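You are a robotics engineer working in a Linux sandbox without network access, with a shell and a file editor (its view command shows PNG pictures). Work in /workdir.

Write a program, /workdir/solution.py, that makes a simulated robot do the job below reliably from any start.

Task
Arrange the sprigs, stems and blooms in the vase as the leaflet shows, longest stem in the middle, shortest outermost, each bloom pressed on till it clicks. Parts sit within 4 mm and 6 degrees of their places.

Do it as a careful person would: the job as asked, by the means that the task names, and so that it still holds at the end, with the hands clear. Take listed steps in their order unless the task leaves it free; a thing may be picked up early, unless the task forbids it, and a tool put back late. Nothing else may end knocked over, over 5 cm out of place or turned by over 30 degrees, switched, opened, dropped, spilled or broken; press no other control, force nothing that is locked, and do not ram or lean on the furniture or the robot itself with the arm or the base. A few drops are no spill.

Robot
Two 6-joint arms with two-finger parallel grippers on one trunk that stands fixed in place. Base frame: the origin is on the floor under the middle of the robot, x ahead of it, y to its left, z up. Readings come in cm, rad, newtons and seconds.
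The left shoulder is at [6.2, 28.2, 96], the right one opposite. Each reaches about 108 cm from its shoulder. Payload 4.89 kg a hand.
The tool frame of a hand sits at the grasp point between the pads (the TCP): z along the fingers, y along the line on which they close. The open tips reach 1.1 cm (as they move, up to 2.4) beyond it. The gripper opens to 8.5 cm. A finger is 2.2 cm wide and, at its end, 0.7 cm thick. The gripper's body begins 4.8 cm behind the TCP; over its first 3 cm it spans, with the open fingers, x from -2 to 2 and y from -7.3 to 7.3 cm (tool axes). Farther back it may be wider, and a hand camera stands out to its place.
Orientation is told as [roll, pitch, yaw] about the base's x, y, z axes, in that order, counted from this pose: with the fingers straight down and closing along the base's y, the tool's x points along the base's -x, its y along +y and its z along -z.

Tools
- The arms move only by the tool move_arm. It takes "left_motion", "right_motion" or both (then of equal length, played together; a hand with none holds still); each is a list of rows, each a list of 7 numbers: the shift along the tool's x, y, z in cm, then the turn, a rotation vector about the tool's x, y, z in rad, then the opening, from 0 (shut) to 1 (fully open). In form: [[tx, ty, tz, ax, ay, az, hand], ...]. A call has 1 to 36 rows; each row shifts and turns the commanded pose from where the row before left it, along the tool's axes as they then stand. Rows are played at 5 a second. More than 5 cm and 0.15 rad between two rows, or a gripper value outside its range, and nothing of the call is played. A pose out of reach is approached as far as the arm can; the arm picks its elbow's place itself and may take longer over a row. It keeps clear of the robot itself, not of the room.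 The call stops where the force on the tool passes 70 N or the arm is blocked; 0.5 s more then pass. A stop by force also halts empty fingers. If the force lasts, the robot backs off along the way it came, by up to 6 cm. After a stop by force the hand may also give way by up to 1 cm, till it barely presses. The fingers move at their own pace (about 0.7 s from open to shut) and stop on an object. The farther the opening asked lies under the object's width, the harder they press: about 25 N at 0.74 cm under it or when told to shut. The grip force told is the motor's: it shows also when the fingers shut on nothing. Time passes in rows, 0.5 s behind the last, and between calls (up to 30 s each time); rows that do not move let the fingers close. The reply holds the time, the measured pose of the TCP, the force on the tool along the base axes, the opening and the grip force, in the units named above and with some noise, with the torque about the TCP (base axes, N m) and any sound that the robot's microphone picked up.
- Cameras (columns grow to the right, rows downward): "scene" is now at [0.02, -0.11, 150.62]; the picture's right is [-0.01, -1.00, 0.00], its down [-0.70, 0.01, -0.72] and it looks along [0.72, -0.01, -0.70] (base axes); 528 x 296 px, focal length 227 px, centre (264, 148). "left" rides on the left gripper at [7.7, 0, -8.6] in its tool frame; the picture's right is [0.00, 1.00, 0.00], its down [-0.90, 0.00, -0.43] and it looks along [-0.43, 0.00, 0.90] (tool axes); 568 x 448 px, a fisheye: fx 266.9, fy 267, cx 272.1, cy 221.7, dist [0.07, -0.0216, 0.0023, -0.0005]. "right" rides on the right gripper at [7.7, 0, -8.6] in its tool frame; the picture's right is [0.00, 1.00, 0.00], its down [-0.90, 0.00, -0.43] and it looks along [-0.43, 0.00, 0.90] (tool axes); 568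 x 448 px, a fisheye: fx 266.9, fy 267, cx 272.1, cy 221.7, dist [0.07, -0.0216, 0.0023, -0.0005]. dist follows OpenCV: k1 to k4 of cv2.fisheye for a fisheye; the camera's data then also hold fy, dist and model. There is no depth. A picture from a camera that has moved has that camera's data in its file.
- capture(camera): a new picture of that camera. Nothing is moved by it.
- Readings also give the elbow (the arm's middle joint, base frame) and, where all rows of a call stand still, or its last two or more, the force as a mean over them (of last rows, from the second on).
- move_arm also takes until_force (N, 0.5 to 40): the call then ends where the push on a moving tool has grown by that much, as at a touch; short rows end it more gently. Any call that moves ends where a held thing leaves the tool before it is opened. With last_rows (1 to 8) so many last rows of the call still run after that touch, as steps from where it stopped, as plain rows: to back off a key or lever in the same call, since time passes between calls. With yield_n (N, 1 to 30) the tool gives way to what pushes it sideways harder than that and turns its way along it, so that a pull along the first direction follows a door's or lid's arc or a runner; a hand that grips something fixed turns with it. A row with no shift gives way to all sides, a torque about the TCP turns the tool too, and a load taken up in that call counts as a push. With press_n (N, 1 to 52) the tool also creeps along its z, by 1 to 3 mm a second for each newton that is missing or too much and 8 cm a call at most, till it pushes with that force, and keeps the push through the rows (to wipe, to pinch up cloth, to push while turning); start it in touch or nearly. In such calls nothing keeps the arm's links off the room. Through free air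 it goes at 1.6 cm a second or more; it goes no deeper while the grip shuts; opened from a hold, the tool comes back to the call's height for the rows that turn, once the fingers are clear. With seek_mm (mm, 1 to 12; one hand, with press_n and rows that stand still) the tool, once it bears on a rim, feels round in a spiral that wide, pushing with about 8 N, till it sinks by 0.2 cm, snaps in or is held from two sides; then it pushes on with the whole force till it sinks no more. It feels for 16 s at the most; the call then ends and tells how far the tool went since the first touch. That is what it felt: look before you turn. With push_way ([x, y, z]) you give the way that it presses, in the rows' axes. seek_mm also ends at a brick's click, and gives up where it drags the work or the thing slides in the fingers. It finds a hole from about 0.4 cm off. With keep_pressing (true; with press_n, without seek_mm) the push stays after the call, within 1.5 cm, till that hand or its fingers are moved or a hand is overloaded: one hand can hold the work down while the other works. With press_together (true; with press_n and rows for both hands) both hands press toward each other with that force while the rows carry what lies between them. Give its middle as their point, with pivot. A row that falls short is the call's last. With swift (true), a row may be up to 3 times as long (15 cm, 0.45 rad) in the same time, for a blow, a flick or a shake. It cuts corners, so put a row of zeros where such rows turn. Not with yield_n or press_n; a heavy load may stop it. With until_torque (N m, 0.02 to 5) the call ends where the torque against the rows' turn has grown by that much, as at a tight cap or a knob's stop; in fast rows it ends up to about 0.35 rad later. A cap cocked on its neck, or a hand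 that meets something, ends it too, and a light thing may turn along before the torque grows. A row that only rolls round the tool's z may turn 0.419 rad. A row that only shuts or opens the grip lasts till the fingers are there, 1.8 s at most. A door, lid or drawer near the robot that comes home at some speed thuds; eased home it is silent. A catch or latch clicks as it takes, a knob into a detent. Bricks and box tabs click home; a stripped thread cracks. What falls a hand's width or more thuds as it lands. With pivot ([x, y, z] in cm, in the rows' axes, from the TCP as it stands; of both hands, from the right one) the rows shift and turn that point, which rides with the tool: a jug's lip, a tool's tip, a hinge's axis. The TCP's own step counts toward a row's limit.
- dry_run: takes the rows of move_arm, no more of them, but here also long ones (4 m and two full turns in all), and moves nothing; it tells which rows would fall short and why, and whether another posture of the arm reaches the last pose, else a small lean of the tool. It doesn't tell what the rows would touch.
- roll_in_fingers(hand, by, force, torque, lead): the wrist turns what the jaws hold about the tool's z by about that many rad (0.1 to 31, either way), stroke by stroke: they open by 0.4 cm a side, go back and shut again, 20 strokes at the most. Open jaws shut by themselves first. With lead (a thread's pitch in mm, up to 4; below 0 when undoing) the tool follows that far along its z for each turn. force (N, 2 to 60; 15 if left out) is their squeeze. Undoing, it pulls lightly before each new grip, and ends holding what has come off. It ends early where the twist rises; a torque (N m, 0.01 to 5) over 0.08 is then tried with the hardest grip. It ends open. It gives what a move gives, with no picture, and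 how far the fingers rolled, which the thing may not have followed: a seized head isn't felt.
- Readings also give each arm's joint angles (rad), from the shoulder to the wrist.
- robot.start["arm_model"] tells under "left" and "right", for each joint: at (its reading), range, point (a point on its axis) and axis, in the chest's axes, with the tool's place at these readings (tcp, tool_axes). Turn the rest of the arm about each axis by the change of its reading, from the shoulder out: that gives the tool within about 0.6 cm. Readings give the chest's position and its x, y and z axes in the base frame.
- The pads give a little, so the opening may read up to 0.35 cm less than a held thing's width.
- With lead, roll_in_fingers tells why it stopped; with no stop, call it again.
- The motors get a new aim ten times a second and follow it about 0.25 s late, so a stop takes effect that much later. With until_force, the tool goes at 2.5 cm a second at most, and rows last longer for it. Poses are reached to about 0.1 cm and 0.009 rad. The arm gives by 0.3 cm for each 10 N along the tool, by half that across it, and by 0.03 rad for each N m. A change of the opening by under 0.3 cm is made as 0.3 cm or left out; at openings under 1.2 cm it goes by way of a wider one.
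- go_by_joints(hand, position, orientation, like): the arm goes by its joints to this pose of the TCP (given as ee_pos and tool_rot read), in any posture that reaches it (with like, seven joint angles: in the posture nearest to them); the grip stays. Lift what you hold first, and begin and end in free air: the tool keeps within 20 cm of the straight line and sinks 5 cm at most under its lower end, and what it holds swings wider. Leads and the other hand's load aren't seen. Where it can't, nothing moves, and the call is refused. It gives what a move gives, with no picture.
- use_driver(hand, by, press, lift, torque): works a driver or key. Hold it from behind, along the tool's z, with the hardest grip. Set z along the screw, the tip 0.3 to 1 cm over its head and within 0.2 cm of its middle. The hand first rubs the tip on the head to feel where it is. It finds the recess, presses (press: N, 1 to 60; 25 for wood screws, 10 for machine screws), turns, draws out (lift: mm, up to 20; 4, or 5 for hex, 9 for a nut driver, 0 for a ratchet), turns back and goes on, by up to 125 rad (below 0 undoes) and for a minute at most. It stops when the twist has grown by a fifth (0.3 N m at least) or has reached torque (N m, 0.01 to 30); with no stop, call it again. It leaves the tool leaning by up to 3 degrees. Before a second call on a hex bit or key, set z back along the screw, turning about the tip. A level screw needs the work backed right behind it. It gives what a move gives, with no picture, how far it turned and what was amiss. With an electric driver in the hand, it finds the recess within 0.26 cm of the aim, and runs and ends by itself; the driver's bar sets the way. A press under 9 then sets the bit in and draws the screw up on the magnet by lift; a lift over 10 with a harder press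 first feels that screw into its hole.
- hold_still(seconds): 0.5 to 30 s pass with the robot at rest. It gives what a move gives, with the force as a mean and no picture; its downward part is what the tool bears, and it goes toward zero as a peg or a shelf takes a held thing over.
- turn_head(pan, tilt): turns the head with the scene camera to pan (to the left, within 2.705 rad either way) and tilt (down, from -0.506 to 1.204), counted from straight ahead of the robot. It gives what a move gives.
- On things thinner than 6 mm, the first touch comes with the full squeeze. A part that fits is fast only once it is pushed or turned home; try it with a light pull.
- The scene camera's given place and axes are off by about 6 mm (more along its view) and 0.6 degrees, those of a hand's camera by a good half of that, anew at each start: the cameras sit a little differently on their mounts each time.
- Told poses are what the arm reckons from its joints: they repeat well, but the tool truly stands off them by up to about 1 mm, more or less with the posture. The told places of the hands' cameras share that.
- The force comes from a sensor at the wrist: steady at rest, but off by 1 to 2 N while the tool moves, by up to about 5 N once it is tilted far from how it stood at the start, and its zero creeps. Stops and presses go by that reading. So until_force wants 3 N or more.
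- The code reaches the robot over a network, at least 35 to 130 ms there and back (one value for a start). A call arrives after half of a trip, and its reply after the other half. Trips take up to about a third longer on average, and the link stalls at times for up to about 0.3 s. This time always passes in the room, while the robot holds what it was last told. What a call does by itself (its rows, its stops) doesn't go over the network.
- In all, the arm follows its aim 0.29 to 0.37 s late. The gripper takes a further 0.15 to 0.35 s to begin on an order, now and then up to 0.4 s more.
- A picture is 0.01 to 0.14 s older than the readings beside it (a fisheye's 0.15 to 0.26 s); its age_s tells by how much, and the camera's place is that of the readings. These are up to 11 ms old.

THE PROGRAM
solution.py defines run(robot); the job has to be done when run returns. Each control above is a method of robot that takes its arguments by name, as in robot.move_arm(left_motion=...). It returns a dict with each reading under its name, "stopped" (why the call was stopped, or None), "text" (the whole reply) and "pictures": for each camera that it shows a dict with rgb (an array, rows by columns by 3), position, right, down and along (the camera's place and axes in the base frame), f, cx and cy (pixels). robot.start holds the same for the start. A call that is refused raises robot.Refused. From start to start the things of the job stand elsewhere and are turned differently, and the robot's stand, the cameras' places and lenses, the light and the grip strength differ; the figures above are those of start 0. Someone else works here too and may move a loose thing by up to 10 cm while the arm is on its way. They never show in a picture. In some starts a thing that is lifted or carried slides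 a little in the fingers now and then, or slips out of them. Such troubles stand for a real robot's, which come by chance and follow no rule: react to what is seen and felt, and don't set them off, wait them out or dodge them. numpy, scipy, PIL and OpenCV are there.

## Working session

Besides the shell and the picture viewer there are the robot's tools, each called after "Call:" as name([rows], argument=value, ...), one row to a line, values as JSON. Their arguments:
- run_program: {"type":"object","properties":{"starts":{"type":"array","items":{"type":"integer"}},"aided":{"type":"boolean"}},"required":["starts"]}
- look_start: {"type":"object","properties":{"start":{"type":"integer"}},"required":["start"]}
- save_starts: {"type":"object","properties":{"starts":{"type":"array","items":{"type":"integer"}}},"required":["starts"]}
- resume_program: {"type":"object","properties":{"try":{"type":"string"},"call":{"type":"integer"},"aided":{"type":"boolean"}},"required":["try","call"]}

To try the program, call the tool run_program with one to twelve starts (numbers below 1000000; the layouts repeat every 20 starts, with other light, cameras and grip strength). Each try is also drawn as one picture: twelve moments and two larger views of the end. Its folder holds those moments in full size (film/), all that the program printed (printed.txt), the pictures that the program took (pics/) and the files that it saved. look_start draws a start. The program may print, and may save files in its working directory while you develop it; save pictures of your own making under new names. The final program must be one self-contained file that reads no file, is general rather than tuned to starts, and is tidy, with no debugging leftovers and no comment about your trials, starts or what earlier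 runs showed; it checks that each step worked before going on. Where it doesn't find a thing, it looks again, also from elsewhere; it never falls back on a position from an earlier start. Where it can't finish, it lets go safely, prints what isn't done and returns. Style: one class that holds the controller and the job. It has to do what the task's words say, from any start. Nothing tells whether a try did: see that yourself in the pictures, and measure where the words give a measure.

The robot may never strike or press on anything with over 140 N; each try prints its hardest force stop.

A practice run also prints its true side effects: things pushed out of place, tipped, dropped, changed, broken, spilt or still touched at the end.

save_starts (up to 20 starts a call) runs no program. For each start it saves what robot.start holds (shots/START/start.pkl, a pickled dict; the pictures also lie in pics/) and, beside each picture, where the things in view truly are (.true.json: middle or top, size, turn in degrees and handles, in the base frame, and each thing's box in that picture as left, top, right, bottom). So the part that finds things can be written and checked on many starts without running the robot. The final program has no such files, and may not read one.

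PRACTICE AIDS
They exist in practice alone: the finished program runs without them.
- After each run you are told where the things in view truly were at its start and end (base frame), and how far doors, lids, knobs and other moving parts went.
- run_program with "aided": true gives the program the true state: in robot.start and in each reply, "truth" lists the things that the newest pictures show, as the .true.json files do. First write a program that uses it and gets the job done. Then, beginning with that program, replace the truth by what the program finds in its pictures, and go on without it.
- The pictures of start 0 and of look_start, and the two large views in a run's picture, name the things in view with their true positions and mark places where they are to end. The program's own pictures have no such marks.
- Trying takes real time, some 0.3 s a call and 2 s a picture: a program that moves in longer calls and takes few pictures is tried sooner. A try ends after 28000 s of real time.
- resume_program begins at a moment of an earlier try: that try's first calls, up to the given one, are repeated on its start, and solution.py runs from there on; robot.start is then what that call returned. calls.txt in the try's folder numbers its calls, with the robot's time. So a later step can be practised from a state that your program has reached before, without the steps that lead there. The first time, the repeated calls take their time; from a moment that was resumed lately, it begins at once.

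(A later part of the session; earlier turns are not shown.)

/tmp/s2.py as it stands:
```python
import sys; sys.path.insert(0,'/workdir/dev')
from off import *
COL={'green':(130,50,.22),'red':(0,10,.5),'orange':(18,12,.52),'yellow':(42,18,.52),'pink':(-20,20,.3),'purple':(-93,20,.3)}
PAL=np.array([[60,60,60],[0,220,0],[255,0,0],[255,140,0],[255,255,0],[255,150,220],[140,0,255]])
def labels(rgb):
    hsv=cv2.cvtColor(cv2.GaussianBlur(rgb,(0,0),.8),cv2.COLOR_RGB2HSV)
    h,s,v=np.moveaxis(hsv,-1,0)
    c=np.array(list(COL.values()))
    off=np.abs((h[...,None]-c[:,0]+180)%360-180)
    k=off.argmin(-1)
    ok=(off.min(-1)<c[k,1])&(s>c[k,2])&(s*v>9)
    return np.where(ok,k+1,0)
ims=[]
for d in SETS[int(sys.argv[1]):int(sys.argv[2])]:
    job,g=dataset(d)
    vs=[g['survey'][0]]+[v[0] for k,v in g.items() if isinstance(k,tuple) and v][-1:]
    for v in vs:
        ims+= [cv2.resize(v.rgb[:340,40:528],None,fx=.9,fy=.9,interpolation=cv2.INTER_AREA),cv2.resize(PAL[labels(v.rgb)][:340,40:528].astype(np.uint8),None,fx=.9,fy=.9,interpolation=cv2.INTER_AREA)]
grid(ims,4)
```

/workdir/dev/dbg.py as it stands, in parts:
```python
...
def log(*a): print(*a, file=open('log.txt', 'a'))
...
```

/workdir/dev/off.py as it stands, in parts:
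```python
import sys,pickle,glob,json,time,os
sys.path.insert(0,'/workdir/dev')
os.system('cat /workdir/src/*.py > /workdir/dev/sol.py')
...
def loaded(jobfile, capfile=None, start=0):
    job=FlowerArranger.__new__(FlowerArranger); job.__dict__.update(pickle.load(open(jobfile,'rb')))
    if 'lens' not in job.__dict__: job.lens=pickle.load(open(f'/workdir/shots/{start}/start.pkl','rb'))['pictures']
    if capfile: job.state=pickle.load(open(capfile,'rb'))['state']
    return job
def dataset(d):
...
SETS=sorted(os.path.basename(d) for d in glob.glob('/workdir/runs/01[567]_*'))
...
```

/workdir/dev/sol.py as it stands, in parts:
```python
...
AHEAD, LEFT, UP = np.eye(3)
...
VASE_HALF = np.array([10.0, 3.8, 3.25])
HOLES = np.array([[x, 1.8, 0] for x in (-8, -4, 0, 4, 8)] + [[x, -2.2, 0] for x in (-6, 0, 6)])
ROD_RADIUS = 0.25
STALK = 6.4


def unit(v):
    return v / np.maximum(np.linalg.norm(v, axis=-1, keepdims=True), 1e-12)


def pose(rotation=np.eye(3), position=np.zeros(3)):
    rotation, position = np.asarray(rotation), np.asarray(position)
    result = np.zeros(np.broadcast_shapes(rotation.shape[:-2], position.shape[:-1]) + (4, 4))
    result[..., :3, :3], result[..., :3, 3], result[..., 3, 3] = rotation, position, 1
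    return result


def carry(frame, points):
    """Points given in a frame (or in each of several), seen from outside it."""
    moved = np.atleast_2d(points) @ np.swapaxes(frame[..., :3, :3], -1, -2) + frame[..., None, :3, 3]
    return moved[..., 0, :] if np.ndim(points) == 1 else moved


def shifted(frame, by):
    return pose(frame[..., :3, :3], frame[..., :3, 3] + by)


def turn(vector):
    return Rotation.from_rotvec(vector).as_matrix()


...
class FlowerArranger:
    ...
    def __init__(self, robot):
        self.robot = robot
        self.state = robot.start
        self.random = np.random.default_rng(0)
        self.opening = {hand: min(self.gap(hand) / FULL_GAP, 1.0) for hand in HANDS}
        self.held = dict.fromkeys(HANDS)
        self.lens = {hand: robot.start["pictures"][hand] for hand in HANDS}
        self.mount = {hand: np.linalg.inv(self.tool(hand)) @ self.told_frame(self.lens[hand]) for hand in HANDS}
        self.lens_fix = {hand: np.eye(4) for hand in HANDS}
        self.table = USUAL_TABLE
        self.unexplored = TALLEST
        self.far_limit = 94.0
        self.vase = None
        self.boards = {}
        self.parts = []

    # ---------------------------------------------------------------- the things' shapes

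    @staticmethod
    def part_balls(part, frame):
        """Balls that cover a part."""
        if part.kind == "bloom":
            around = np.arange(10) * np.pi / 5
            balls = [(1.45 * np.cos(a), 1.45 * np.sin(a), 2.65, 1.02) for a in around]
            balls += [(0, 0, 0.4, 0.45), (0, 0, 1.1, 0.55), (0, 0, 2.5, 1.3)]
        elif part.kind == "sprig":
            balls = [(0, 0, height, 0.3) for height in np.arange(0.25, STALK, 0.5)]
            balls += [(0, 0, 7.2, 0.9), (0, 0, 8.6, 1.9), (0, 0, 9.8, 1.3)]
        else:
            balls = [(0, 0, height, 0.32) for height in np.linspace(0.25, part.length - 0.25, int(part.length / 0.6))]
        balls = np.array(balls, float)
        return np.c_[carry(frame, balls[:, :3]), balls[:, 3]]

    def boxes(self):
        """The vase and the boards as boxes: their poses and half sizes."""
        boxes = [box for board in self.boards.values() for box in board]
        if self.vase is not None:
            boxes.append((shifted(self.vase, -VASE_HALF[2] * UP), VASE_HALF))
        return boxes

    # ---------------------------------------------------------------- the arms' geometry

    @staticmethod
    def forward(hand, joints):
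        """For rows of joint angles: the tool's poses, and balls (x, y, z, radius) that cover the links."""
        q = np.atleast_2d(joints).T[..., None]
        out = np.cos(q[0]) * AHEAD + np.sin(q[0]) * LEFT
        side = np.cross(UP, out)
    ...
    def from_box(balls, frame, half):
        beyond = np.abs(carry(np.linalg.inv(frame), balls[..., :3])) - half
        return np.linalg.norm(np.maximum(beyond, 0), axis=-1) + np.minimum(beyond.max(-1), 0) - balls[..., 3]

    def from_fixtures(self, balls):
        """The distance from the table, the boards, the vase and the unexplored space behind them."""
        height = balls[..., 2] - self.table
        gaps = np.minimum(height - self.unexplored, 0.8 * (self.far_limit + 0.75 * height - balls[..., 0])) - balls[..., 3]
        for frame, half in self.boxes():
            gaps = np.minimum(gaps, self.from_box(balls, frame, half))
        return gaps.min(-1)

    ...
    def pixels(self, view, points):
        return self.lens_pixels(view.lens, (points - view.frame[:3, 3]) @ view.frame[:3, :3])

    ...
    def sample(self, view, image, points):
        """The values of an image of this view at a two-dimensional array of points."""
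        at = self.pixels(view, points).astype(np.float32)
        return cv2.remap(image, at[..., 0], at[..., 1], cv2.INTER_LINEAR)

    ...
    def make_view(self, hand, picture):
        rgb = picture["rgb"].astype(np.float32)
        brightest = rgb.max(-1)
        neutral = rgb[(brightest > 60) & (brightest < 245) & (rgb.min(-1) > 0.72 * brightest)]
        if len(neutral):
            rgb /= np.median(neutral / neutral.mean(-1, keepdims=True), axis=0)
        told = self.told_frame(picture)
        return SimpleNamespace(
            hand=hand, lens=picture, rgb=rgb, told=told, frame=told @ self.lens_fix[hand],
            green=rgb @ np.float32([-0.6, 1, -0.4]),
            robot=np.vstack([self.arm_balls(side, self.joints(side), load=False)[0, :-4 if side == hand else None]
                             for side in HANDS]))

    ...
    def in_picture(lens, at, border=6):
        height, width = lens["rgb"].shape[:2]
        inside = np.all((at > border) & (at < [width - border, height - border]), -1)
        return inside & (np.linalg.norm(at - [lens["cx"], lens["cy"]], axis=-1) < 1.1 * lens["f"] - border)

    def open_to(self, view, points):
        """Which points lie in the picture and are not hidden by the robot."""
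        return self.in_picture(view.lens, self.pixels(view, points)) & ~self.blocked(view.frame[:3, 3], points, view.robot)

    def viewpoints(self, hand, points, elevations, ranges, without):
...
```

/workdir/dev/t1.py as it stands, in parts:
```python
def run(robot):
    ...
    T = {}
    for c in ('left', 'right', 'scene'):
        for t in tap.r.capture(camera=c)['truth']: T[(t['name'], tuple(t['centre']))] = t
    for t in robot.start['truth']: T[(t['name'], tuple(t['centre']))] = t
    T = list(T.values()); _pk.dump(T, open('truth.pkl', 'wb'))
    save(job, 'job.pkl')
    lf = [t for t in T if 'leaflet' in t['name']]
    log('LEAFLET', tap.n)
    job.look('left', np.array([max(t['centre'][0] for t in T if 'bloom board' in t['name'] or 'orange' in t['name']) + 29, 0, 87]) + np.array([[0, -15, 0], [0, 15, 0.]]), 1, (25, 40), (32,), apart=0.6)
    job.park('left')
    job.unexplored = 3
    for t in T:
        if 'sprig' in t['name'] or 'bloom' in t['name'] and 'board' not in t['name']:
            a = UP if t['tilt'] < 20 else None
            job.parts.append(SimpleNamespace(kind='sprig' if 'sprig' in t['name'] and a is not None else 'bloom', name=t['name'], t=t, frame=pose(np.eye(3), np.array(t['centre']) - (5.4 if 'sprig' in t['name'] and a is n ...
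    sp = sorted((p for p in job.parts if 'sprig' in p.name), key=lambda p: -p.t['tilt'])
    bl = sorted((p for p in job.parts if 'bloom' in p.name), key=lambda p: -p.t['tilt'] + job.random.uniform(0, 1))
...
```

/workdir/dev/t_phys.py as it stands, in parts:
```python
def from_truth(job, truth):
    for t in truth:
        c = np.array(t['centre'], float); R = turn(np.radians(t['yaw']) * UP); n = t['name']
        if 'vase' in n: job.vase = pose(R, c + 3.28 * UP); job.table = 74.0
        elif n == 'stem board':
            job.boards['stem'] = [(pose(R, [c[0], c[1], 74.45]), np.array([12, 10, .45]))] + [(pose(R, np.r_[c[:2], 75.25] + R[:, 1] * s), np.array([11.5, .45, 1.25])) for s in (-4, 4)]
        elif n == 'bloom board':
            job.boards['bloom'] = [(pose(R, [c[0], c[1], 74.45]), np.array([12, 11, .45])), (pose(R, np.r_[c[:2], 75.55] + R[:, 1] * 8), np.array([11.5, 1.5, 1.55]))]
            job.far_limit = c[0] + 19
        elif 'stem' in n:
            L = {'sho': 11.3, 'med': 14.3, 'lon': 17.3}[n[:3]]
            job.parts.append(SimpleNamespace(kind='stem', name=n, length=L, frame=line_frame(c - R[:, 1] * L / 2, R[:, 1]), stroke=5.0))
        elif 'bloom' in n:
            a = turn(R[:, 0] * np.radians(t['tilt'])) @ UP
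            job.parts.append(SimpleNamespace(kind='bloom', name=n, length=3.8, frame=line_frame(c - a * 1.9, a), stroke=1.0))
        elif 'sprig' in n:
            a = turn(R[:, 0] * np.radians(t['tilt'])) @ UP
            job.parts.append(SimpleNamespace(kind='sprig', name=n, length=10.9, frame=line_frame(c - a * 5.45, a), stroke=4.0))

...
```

View /tmp/a.png

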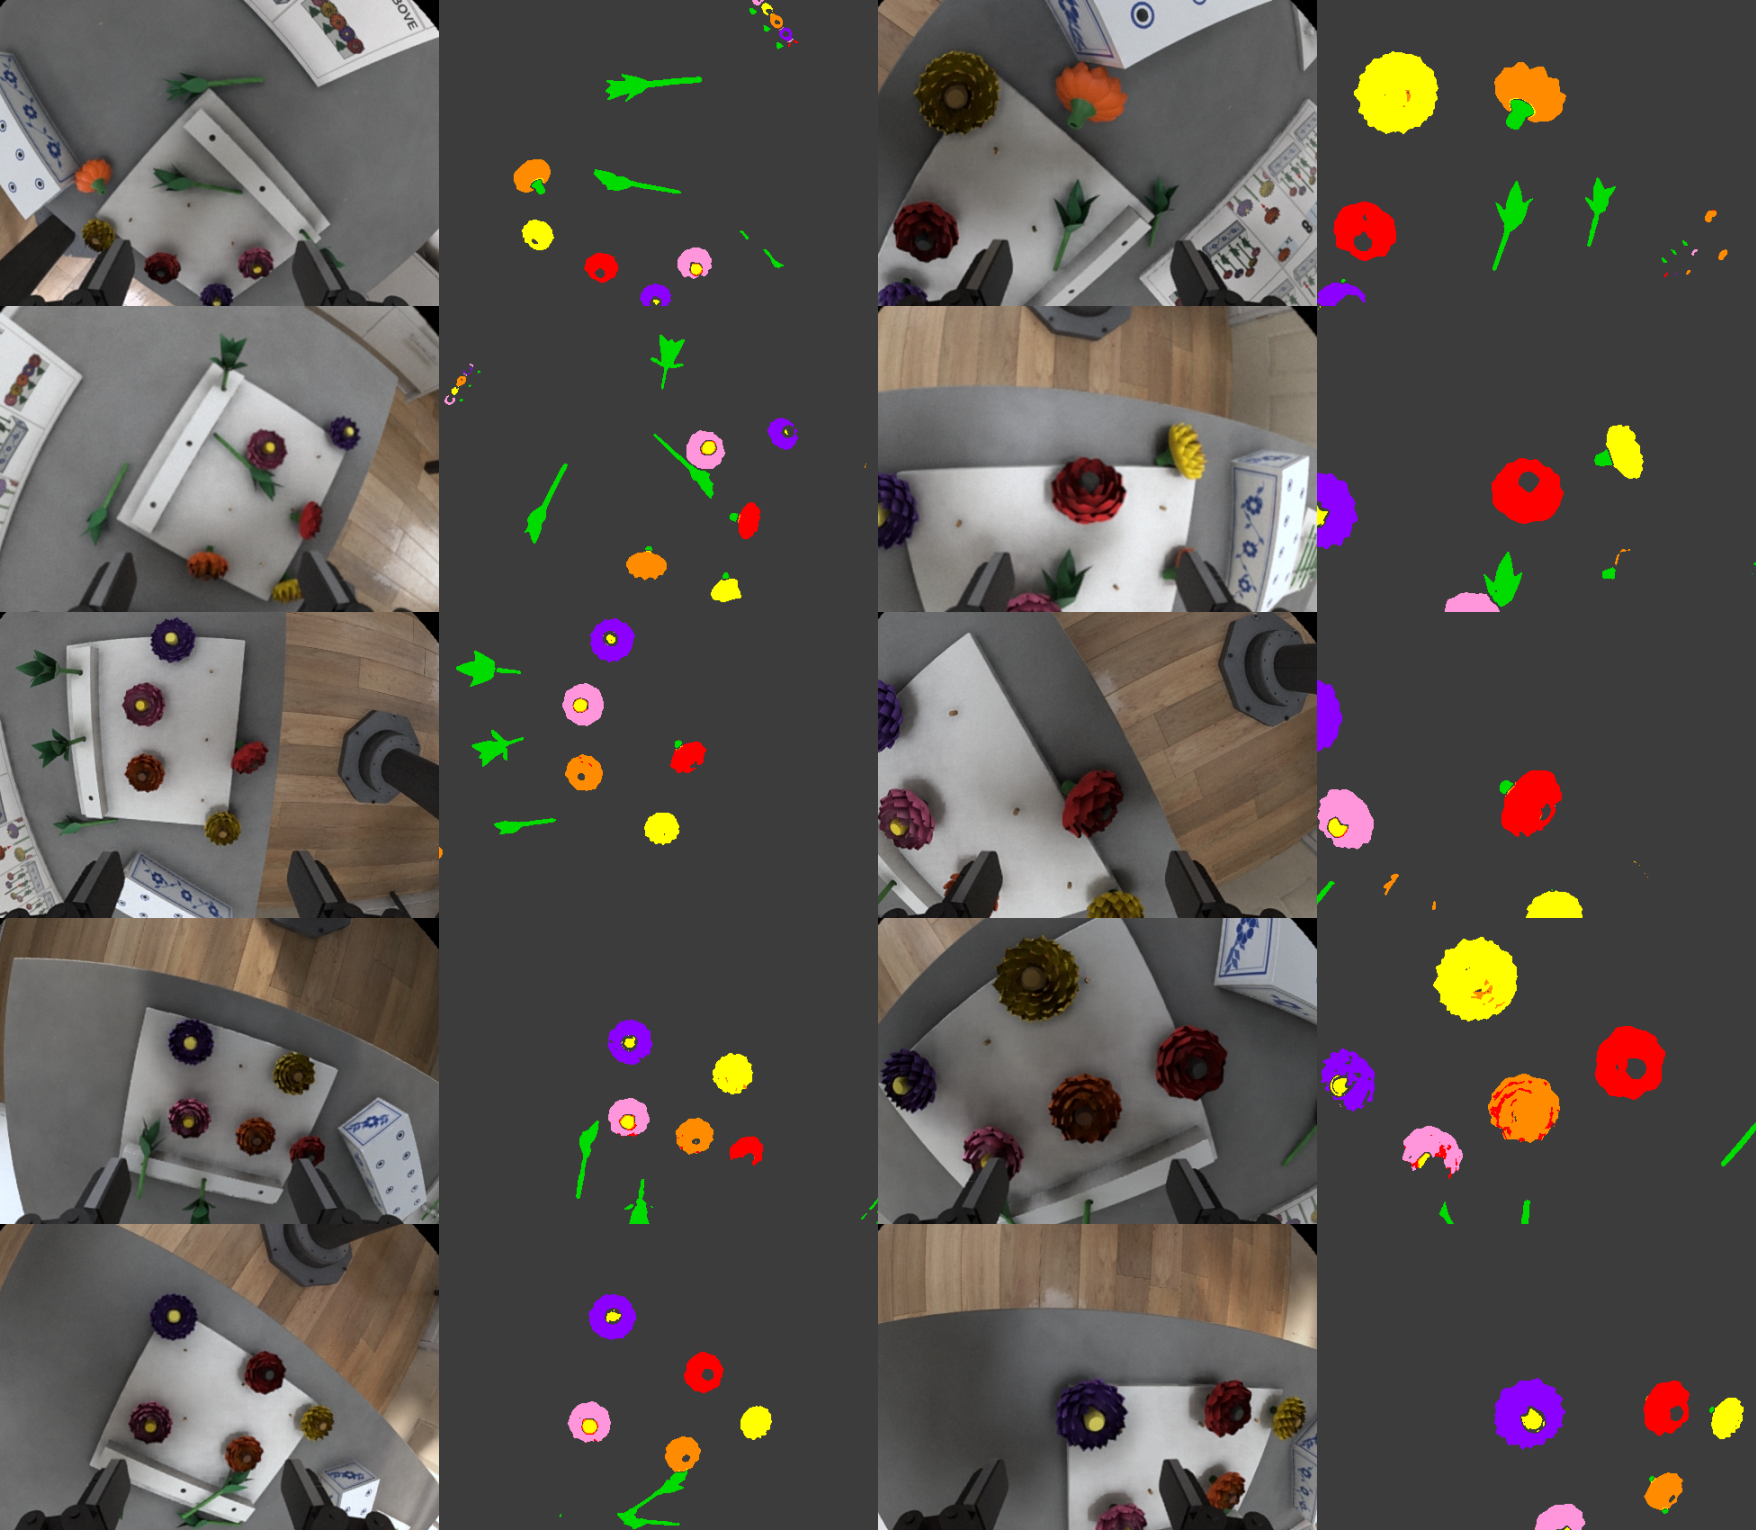

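```bash
cd /workdir; sed -i 's/fx=.9,fy=.9/fx=.6,fy=.6/g; s/grid(ims,4)/grid(ims,6)/' /tmp/s2.py; python3 /tmp/s2.py 5 14
```

```text
(no output)
```

View /tmp/a.png

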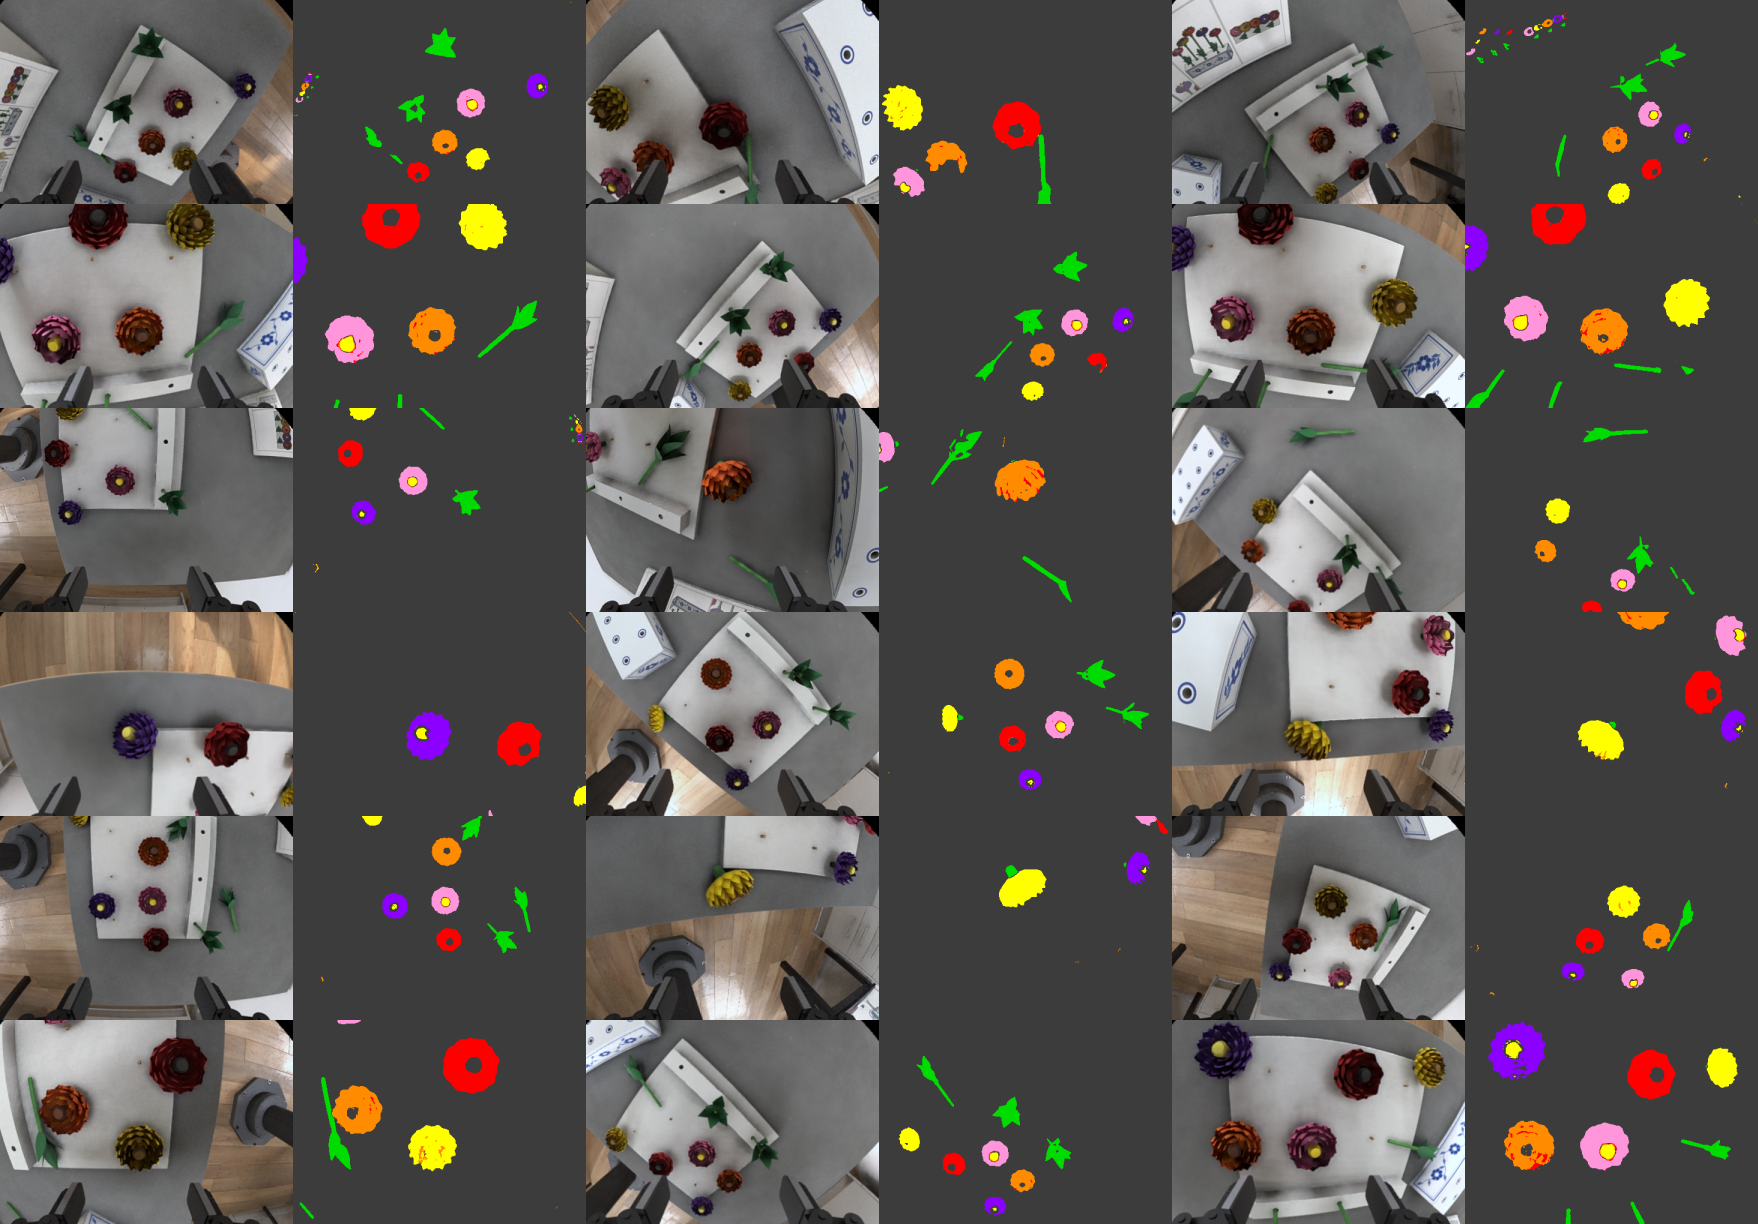

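```bash
cd /workdir; python3 - <<'E'
import re
def sub(f,a,b,c=1):
    s=open(f).read(); assert a in s,(f,a); open(f,'w').write(s.replace(a,b,c))
sub('src/00_head.py','''ROD_RADIUS = 0.25
STALK = 6.4
''','''HOLE_DEPTH = 4.0
BOARD_TOP = 0.9
ROD_RADIUS, PIN = 0.25, 0.9
STALK = 6.4
LENGTHS = {"sprig": 10.9, "bloom": 3.8, "short": 11.3, "medium": 14.3, "long": 17.3}
CUP = np.array([[1.2, 0.6], [1.7, 1.8], [2.3, 2.25], [2.8, 2.4], [3.8, 1.9]])  # heights and radii
NECK = np.array([[0.0, 0.425], [0.9, 0.425]])
COLOURS = {  # hue and its tolerance in degrees, least saturation
    "green": (130, 50, 0.22), "red": (0, 10, 0.5), "orange": (18, 12, 0.52),
    "yellow": (42, 18, 0.52), "pink": (-20, 20, 0.3), "purple": (-93, 20, 0.3)}
LEAFLET = [  # the leaflet's steps in their order: kind, name and hole
    ("sprig", "sprig", 6), ("sprig", "sprig", 5), ("sprig", "sprig", 7),
    ("stem", "short", 0), ("stem", "short", 4), ("bloom", "pink", 0), ("bloom", "red", 4),
    ("stem", "medium", 1), ("stem", "medium", 3), ("bloom", "yellow", 1), ("bloom", "purple", 3),
    ("stem", "long", 2), ("bloom", "orange", 2)]
WORKPLACE = np.array([[54.0, -56.0], [122.0, 68.0]])
''')
sub('src/10_init.py','''        self.far_limit = 94.0
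        self.vase = None
        self.boards = {}
''','''        self.leaflet = self.leaflet_box(pose(position=[90, 5, self.table]), 60)
        self.vase = None
        self.boards = {}
''')
s=open('src/10_init.py').read()
s=s[:s.index('    def boxes(self):')]+'''    @staticmethod
    def leaflet_box(foot, half_width=21.0):
        """A box that covers the leaflet, which leans back from the middle of its foot along that pose's x."""
        half = np.array([9.0, half_width, 14.3])
        return foot @ pose(turn(0.35 * LEFT)) @ pose(position=half * [1, 0, 1]), half

    def boxes(self):
        """The leaflet, the boards with their rails, and the vase as boxes: poses and half sizes."""
        boxes = [self.leaflet] + [box for board in self.boards.values() for box in board]
        if self.vase is not None:
            boxes.append((shifted(self.vase, -VASE_HALF[2] * UP), VASE_HALF))
        return boxes

'''
open('src/10_init.py','w').write(s)
sub('src/20_arms.py','''        """The distance from the table, the boards, the vase and the unexplored space behind them."""
        height = balls[..., 2] - self.table
        gaps = np.minimum(height - self.unexplored, 0.8 * (self.far_limit + 0.75 * height - balls[..., 0])) - balls[..., 3]
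''','''        """The distance from the boxes, and from the table or the unexplored space over it."""
        gaps = balls[..., 2] - self.table - self.unexplored - balls[..., 3]
''')
sub('src/30_cam.py','''            green=rgb @ np.float32([-0.6, 1, -0.4]),
''','''            green=rgb @ np.float32([-0.6, 1, -0.4]), labels=self.label(rgb), outside={},
''')
sub('src/30_cam.py','''    @staticmethod
    def blocked(''','''    @staticmethod
    def label(rgb):
        """Each pixel's index in COLOURS, or -1."""
        hue, saturation, value = np.moveaxis(cv2.cvtColor(cv2.GaussianBlur(rgb, (0, 0), 0.8), cv2.COLOR_RGB2HSV), -1, 0)
        hues, tolerances, saturations = np.float32(list(COLOURS.values())).T
        off = np.abs((hue[..., None] - hues + 180) % 360 - 180)
        nearest = off.argmin(-1)
        fits = (off.min(-1) < tolerances[nearest]) & (saturation > saturations[nearest]) & (saturation * value > 9)
        return np.where(fits, nearest, -1).astype(np.int8)

    def boxed_off(self, eyes, points):
        """For each eye and each point: whether a box lies between them."""
        hidden = False
        for frame, half in self.boxes():
            start = carry(np.linalg.inv(frame), eyes)[..., None, :]
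            way = carry(np.linalg.inv(frame), points) - start + 1e-9
            near, far = np.sort([(side * (half - 0.15) - start) / way for side in (-1, 1)], axis=0)
            hidden = hidden | (near.max(-1).clip(0) < far.min(-1).clip(max=1))
        return hidden

    @staticmethod
    def blocked(''')
sub('src/30_cam.py','''        """Which points lie in the picture and are not hidden by the robot."""
        return self.in_picture(view.lens, self.pixels(view, points)) & ~self.blocked(view.frame[:3, 3], points, view.robot)
''','''        """Which points lie in the picture and are hidden neither by the robot nor by a box."""
        eye, seen = view.frame[:3, 3], self.in_picture(view.lens, self.pixels(view, points))
        seen[seen] = ~self.blocked(eye, points[seen], view.robot) & ~self.boxed_off(eye, points[seen])
        return seen
''')
sub('src/30_cam.py','''        if self.vase is not None:
            between = points + np.linspace(0.6, 12, 20)[:, None, None, None] * unit(eyes[:, None] - points)
            seen &= self.from_box(np.insert(between, 3, 0, -1), *self.boxes()[-1]).min(0) > -0.1
''','''        seen &= ~self.boxed_off(eyes, points)
''')
E
cat > src/45_boards.py <<'E'
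    # ---------------------------------------------------------------- finding the boards and the leaflet

    def edge_map(self, views, height, cell):
        """The workplace from above at some height: bright against its surroundings above zero, dark below."""
        x, y = np.meshgrid(*[np.arange(*span, cell) for span in WORKPLACE.T], indexing="ij")
        points = np.stack([x, y, 0 * x + self.table + height], -1)
        layers = []
        for view in views:
            light = np.log(self.sample(view, view.rgb.mean(-1), points) + 15)
            seen = np.linalg.norm(points - view.frame[:3, 3], axis=-1) < 55
            seen &= self.sample(view, np.float32(view.labels >= 0), points) == 0
            seen[seen] = self.open_to(view, points[seen])
            around = [cv2.GaussianBlur(np.float32(image), (0, 0), 0.9 / cell) for image in (light * seen, seen)]
            layers.append(np.ma.array(np.clip(light - around[0] / (around[1] + 1e-3), -0.12, 0.12), mask=~seen))
        layers = np.ma.array(layers)
        return np.float32(layers.sum(0).filled(0) / (layers.count(0) + 0.5) / 0.12), points

    @staticmethod
    def fit_edges(edges, points, allowed, inside, yaws):
        """The best score and pose of a bright shape on an edge map; `inside` tells how deep in it points lie."""
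        cell = points[1, 0, 0] - points[0, 0, 0]
        offsets = np.arange(-int(27 / cell), int(27 / cell) + 1) * cell
        grid = np.stack(np.meshgrid(offsets, offsets, [0.0], indexing="ij"), -1)[:, :, 0]
        best = (-np.inf, None)
        for yaw in yaws:
            depth = inside(grid @ turn(yaw * UP))
            kernel = np.float32(depth * np.exp(-depth ** 2 / 0.4))
            scores = np.where(allowed, cv2.filter2D(edges, -1, kernel / np.abs(kernel).sum(), borderType=cv2.BORDER_CONSTANT), -1)
            if scores.max() > best[0]:
                best = scores.max(), pose(turn(yaw * UP), points[np.unravel_index(scores.argmax(), scores.shape)])
        return best

    def find_boards(self, views):
        """Finds the stems' cradle left of the vase, the blooms' board right of it, and the leaflet behind them."""
        self.boards = {}
        edges, points = self.edge_map(views, BOARD_TOP, 0.25)
        for name, side, half, rails in (
                ("stems", 1, (10, 12), [((x, 0, 0.8), (0.45, 11.5, 0.8)) for x in (-4, 4)]),
                ("blooms", -1, (11, 12), [((8, 0, 1.1), (1.5, 11.5, 1.1))])):
            score, top = self.fit_edges(edges, points, side * (points[..., 1] - self.vase[1, 3]) > 0,
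                                        lambda at: (half - np.abs(at[..., :2])).min(-1), np.radians(np.arange(-45, 46, 1.0)))
            log(name, score)
            if score > 0.25:
                shapes = [((0, 0, -BOARD_TOP / 2), (*half, BOARD_TOP / 2))] + rails
                self.boards[name] = [(top @ pose(position=centre), np.array(size)) for centre, size in shapes]
        edges, points = self.edge_map(views, 0.2, 0.4)
        for frame, half in self.boxes()[1:]:
            edges[self.from_box(np.insert(points, 3, 2.0, -1), frame, half) < 0] = 0
        score, foot = self.fit_edges(
            edges, points, (points[..., 0] > self.vase[0, 3]) & (np.abs(points[..., 1] - self.vase[1, 3]) < 25),
            lambda at: np.where(np.abs(at[..., 1]) < 21, at[..., 0], np.where(np.abs(at[..., 1]) < 26, -at[..., 0], 9)),
            np.radians(np.arange(-30, 31, 1.0)))
        log('leaflet', score, foot[:3, 3], np.degrees(np.arctan2(foot[1, 0], foot[0, 0])))
        if score > 0.2:
            self.leaflet = self.leaflet_box(foot)
        return len(self.boards) == 2 and score > 0.2

E
cat > /tmp/s3.py <<'E'
import sys; sys.path.insert(0,'/workdir/dev')
from off import *
import sol
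sol.log=lambda *a: print('   ',*a)
ims=[]
for d in SETS:
    job,g=dataset(d); vs=g['calib']+g['survey']; t0=time.time()
    print(d); job.find_boards(vs)
    T={t['name']:t for t in job.truth}
    for n,k in (('stems','stem board'),('blooms','bloom board')):
        if n in job.boards and k in T:
            F=job.boards[n][0][0]; print('   ',n,F[:2,3]-T[k]['centre'][:2],round(np.degrees(np.arctan2(F[1,0],F[0,0]))-T[k]['yaw']-90,1))
    if 'flower leaflet' in T:
        t=T['flower leaflet']; a=np.radians(t['yaw']+90); print('    true foot',np.array(t['centre'][:2])-t['size'][1]/2*np.array([np.cos(a),np.sin(a)]),t['yaw']+90, round(time.time()-t0,1))
    job.boards={}; job.leaflet=job.leaflet_box(pose(position=[190,5,74]),60)
    ims.append(np.repeat((128+127*job.edge_map(vs,.9,.3)[0])[::-1,::-1,None],3,2))
grid(ims,4)
E
python3 - <<'E'
s=open('/workdir/dev/off.py').read()
s=s.replace("    if capfile:","    if 'leaflet' not in job.__dict__: job.leaflet=job.leaflet_box(pose(position=[130,5,74]),60)\n    if capfile:")
open('/workdir/dev/off.py','w').write(s)
E
python3 /tmp/s3.py
```

```text
015_start20
    stems 0.7308877
    blooms 0.6074621
    leaflet 0.59774774 [98.8   0.8  74.18] -2.0
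    stems [-0.2  0.1] 0.0
    blooms [ 0.   -0.25] 0.0
    true foot [98.66  1.04] -2.0 8.7
015_start25
    stems 0.78820884
    blooms 0.616789
    leaflet 0.55061007 [103.2   -4.    74.22] 1.0
    stems [-0.05 -0.1 ] 1.0
    blooms [0. 0.] 0.0
016_start21
    stems 0.7823543
    blooms 0.627433
    leaflet 0.611307 [112.   -1.6  74.2] 1.0
    stems [-0.15 -0.2 ] 0.0
    blooms [-0.1  0. ] 0.0
016_start22
    stems 0.7290326
    blooms 0.67175657
    leaflet 0.6058305 [108.8    4.    74.11] -7.0
    stems [ 0.15 -0.1 ] 0.0
    blooms [0. 0.] 0.0
    true foot [108.52   3.88] -7.0 8.0
016_start23
    stems 0.75664985
    blooms 0.6268253
    leaflet 0.5948178 [106.     9.2   74.19] 5.0
    stems [0. 0.] -1.0
    true foot [105.57   9.83] 4.0 7.8
016_start26
    stems 0.7715255
    blooms 0.6695466
    leaflet 0.61710197 [102.    -2.    74.21] -12.0
    stems [ 0.05 -0.2 ] 0.0
    blooms [0. 0.] 0.0
016_start27
    stems 0.7106406
    blooms 0.63435173
    leaflet 0.62835175 [95.6  -3.2  74.21] -2.0
    stems [-0.15 -0.25] 0.0
    blooms [0. 0.] 0.0
016_start29
    stems 0.7411821
    blooms 0.6347778
    leaflet 0.61448485 [98.8   7.2  74.18] 12.0
    stems [ 0.05 -0.1 ] 0.0
    blooms [0.05 0.  ] 0.0
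    true foot [98.46  7.89] 12.0 8.3
016_start30
    stems 0.6710468
    blooms 0.6581679
    leaflet 0.60254586 [98.4   6.8  74.21] 10.999999999999998
    stems [-0.15 -0.2 ] 0.0
    blooms [0.   0.15] 0.0
    true foot [98.23  6.66] 11.0 8.3
016_start33
    stems 0.7125677
    blooms 0.6078583
    leaflet 0.56650364 [104.4   12.    74.16] -2.0
    stems [ 0.1  -0.15] 0.0
    blooms [ 0.05 -0.15] 0.0
    true foot [104.06  12.44] -2.0 7.0
016_start35
    stems 0.7337466
    blooms 0.6548578
    leaflet 0.4786409 [116.8   14.4   74.23] 0.0
    stems [-0.15 -0.2 ] 0.0
016_start36
    stems 0.7546123
    blooms 0.6460304
    leaflet 0.5896578 [110.    11.6   74.23] -3.0000000000000004
    stems [ 0.05 -0.05] 0.0
016_start37
    stems 0.7382392
    blooms 0.62940174
    leaflet 0.521022 [114.4  15.6  74.2] -5.0
    stems [ 0.1 -0.1] -1.0
    true foot [114.39  15.74] -5.0 8.1
016_start39
    stems 0.67889106
    blooms 0.64315534
    leaflet 0.6508774 [101.6   18.4   74.28] -13.999999999999998
    stems [-0.05 -0.15] 0.0
    blooms [-0.25  0.  ] 0.0
```

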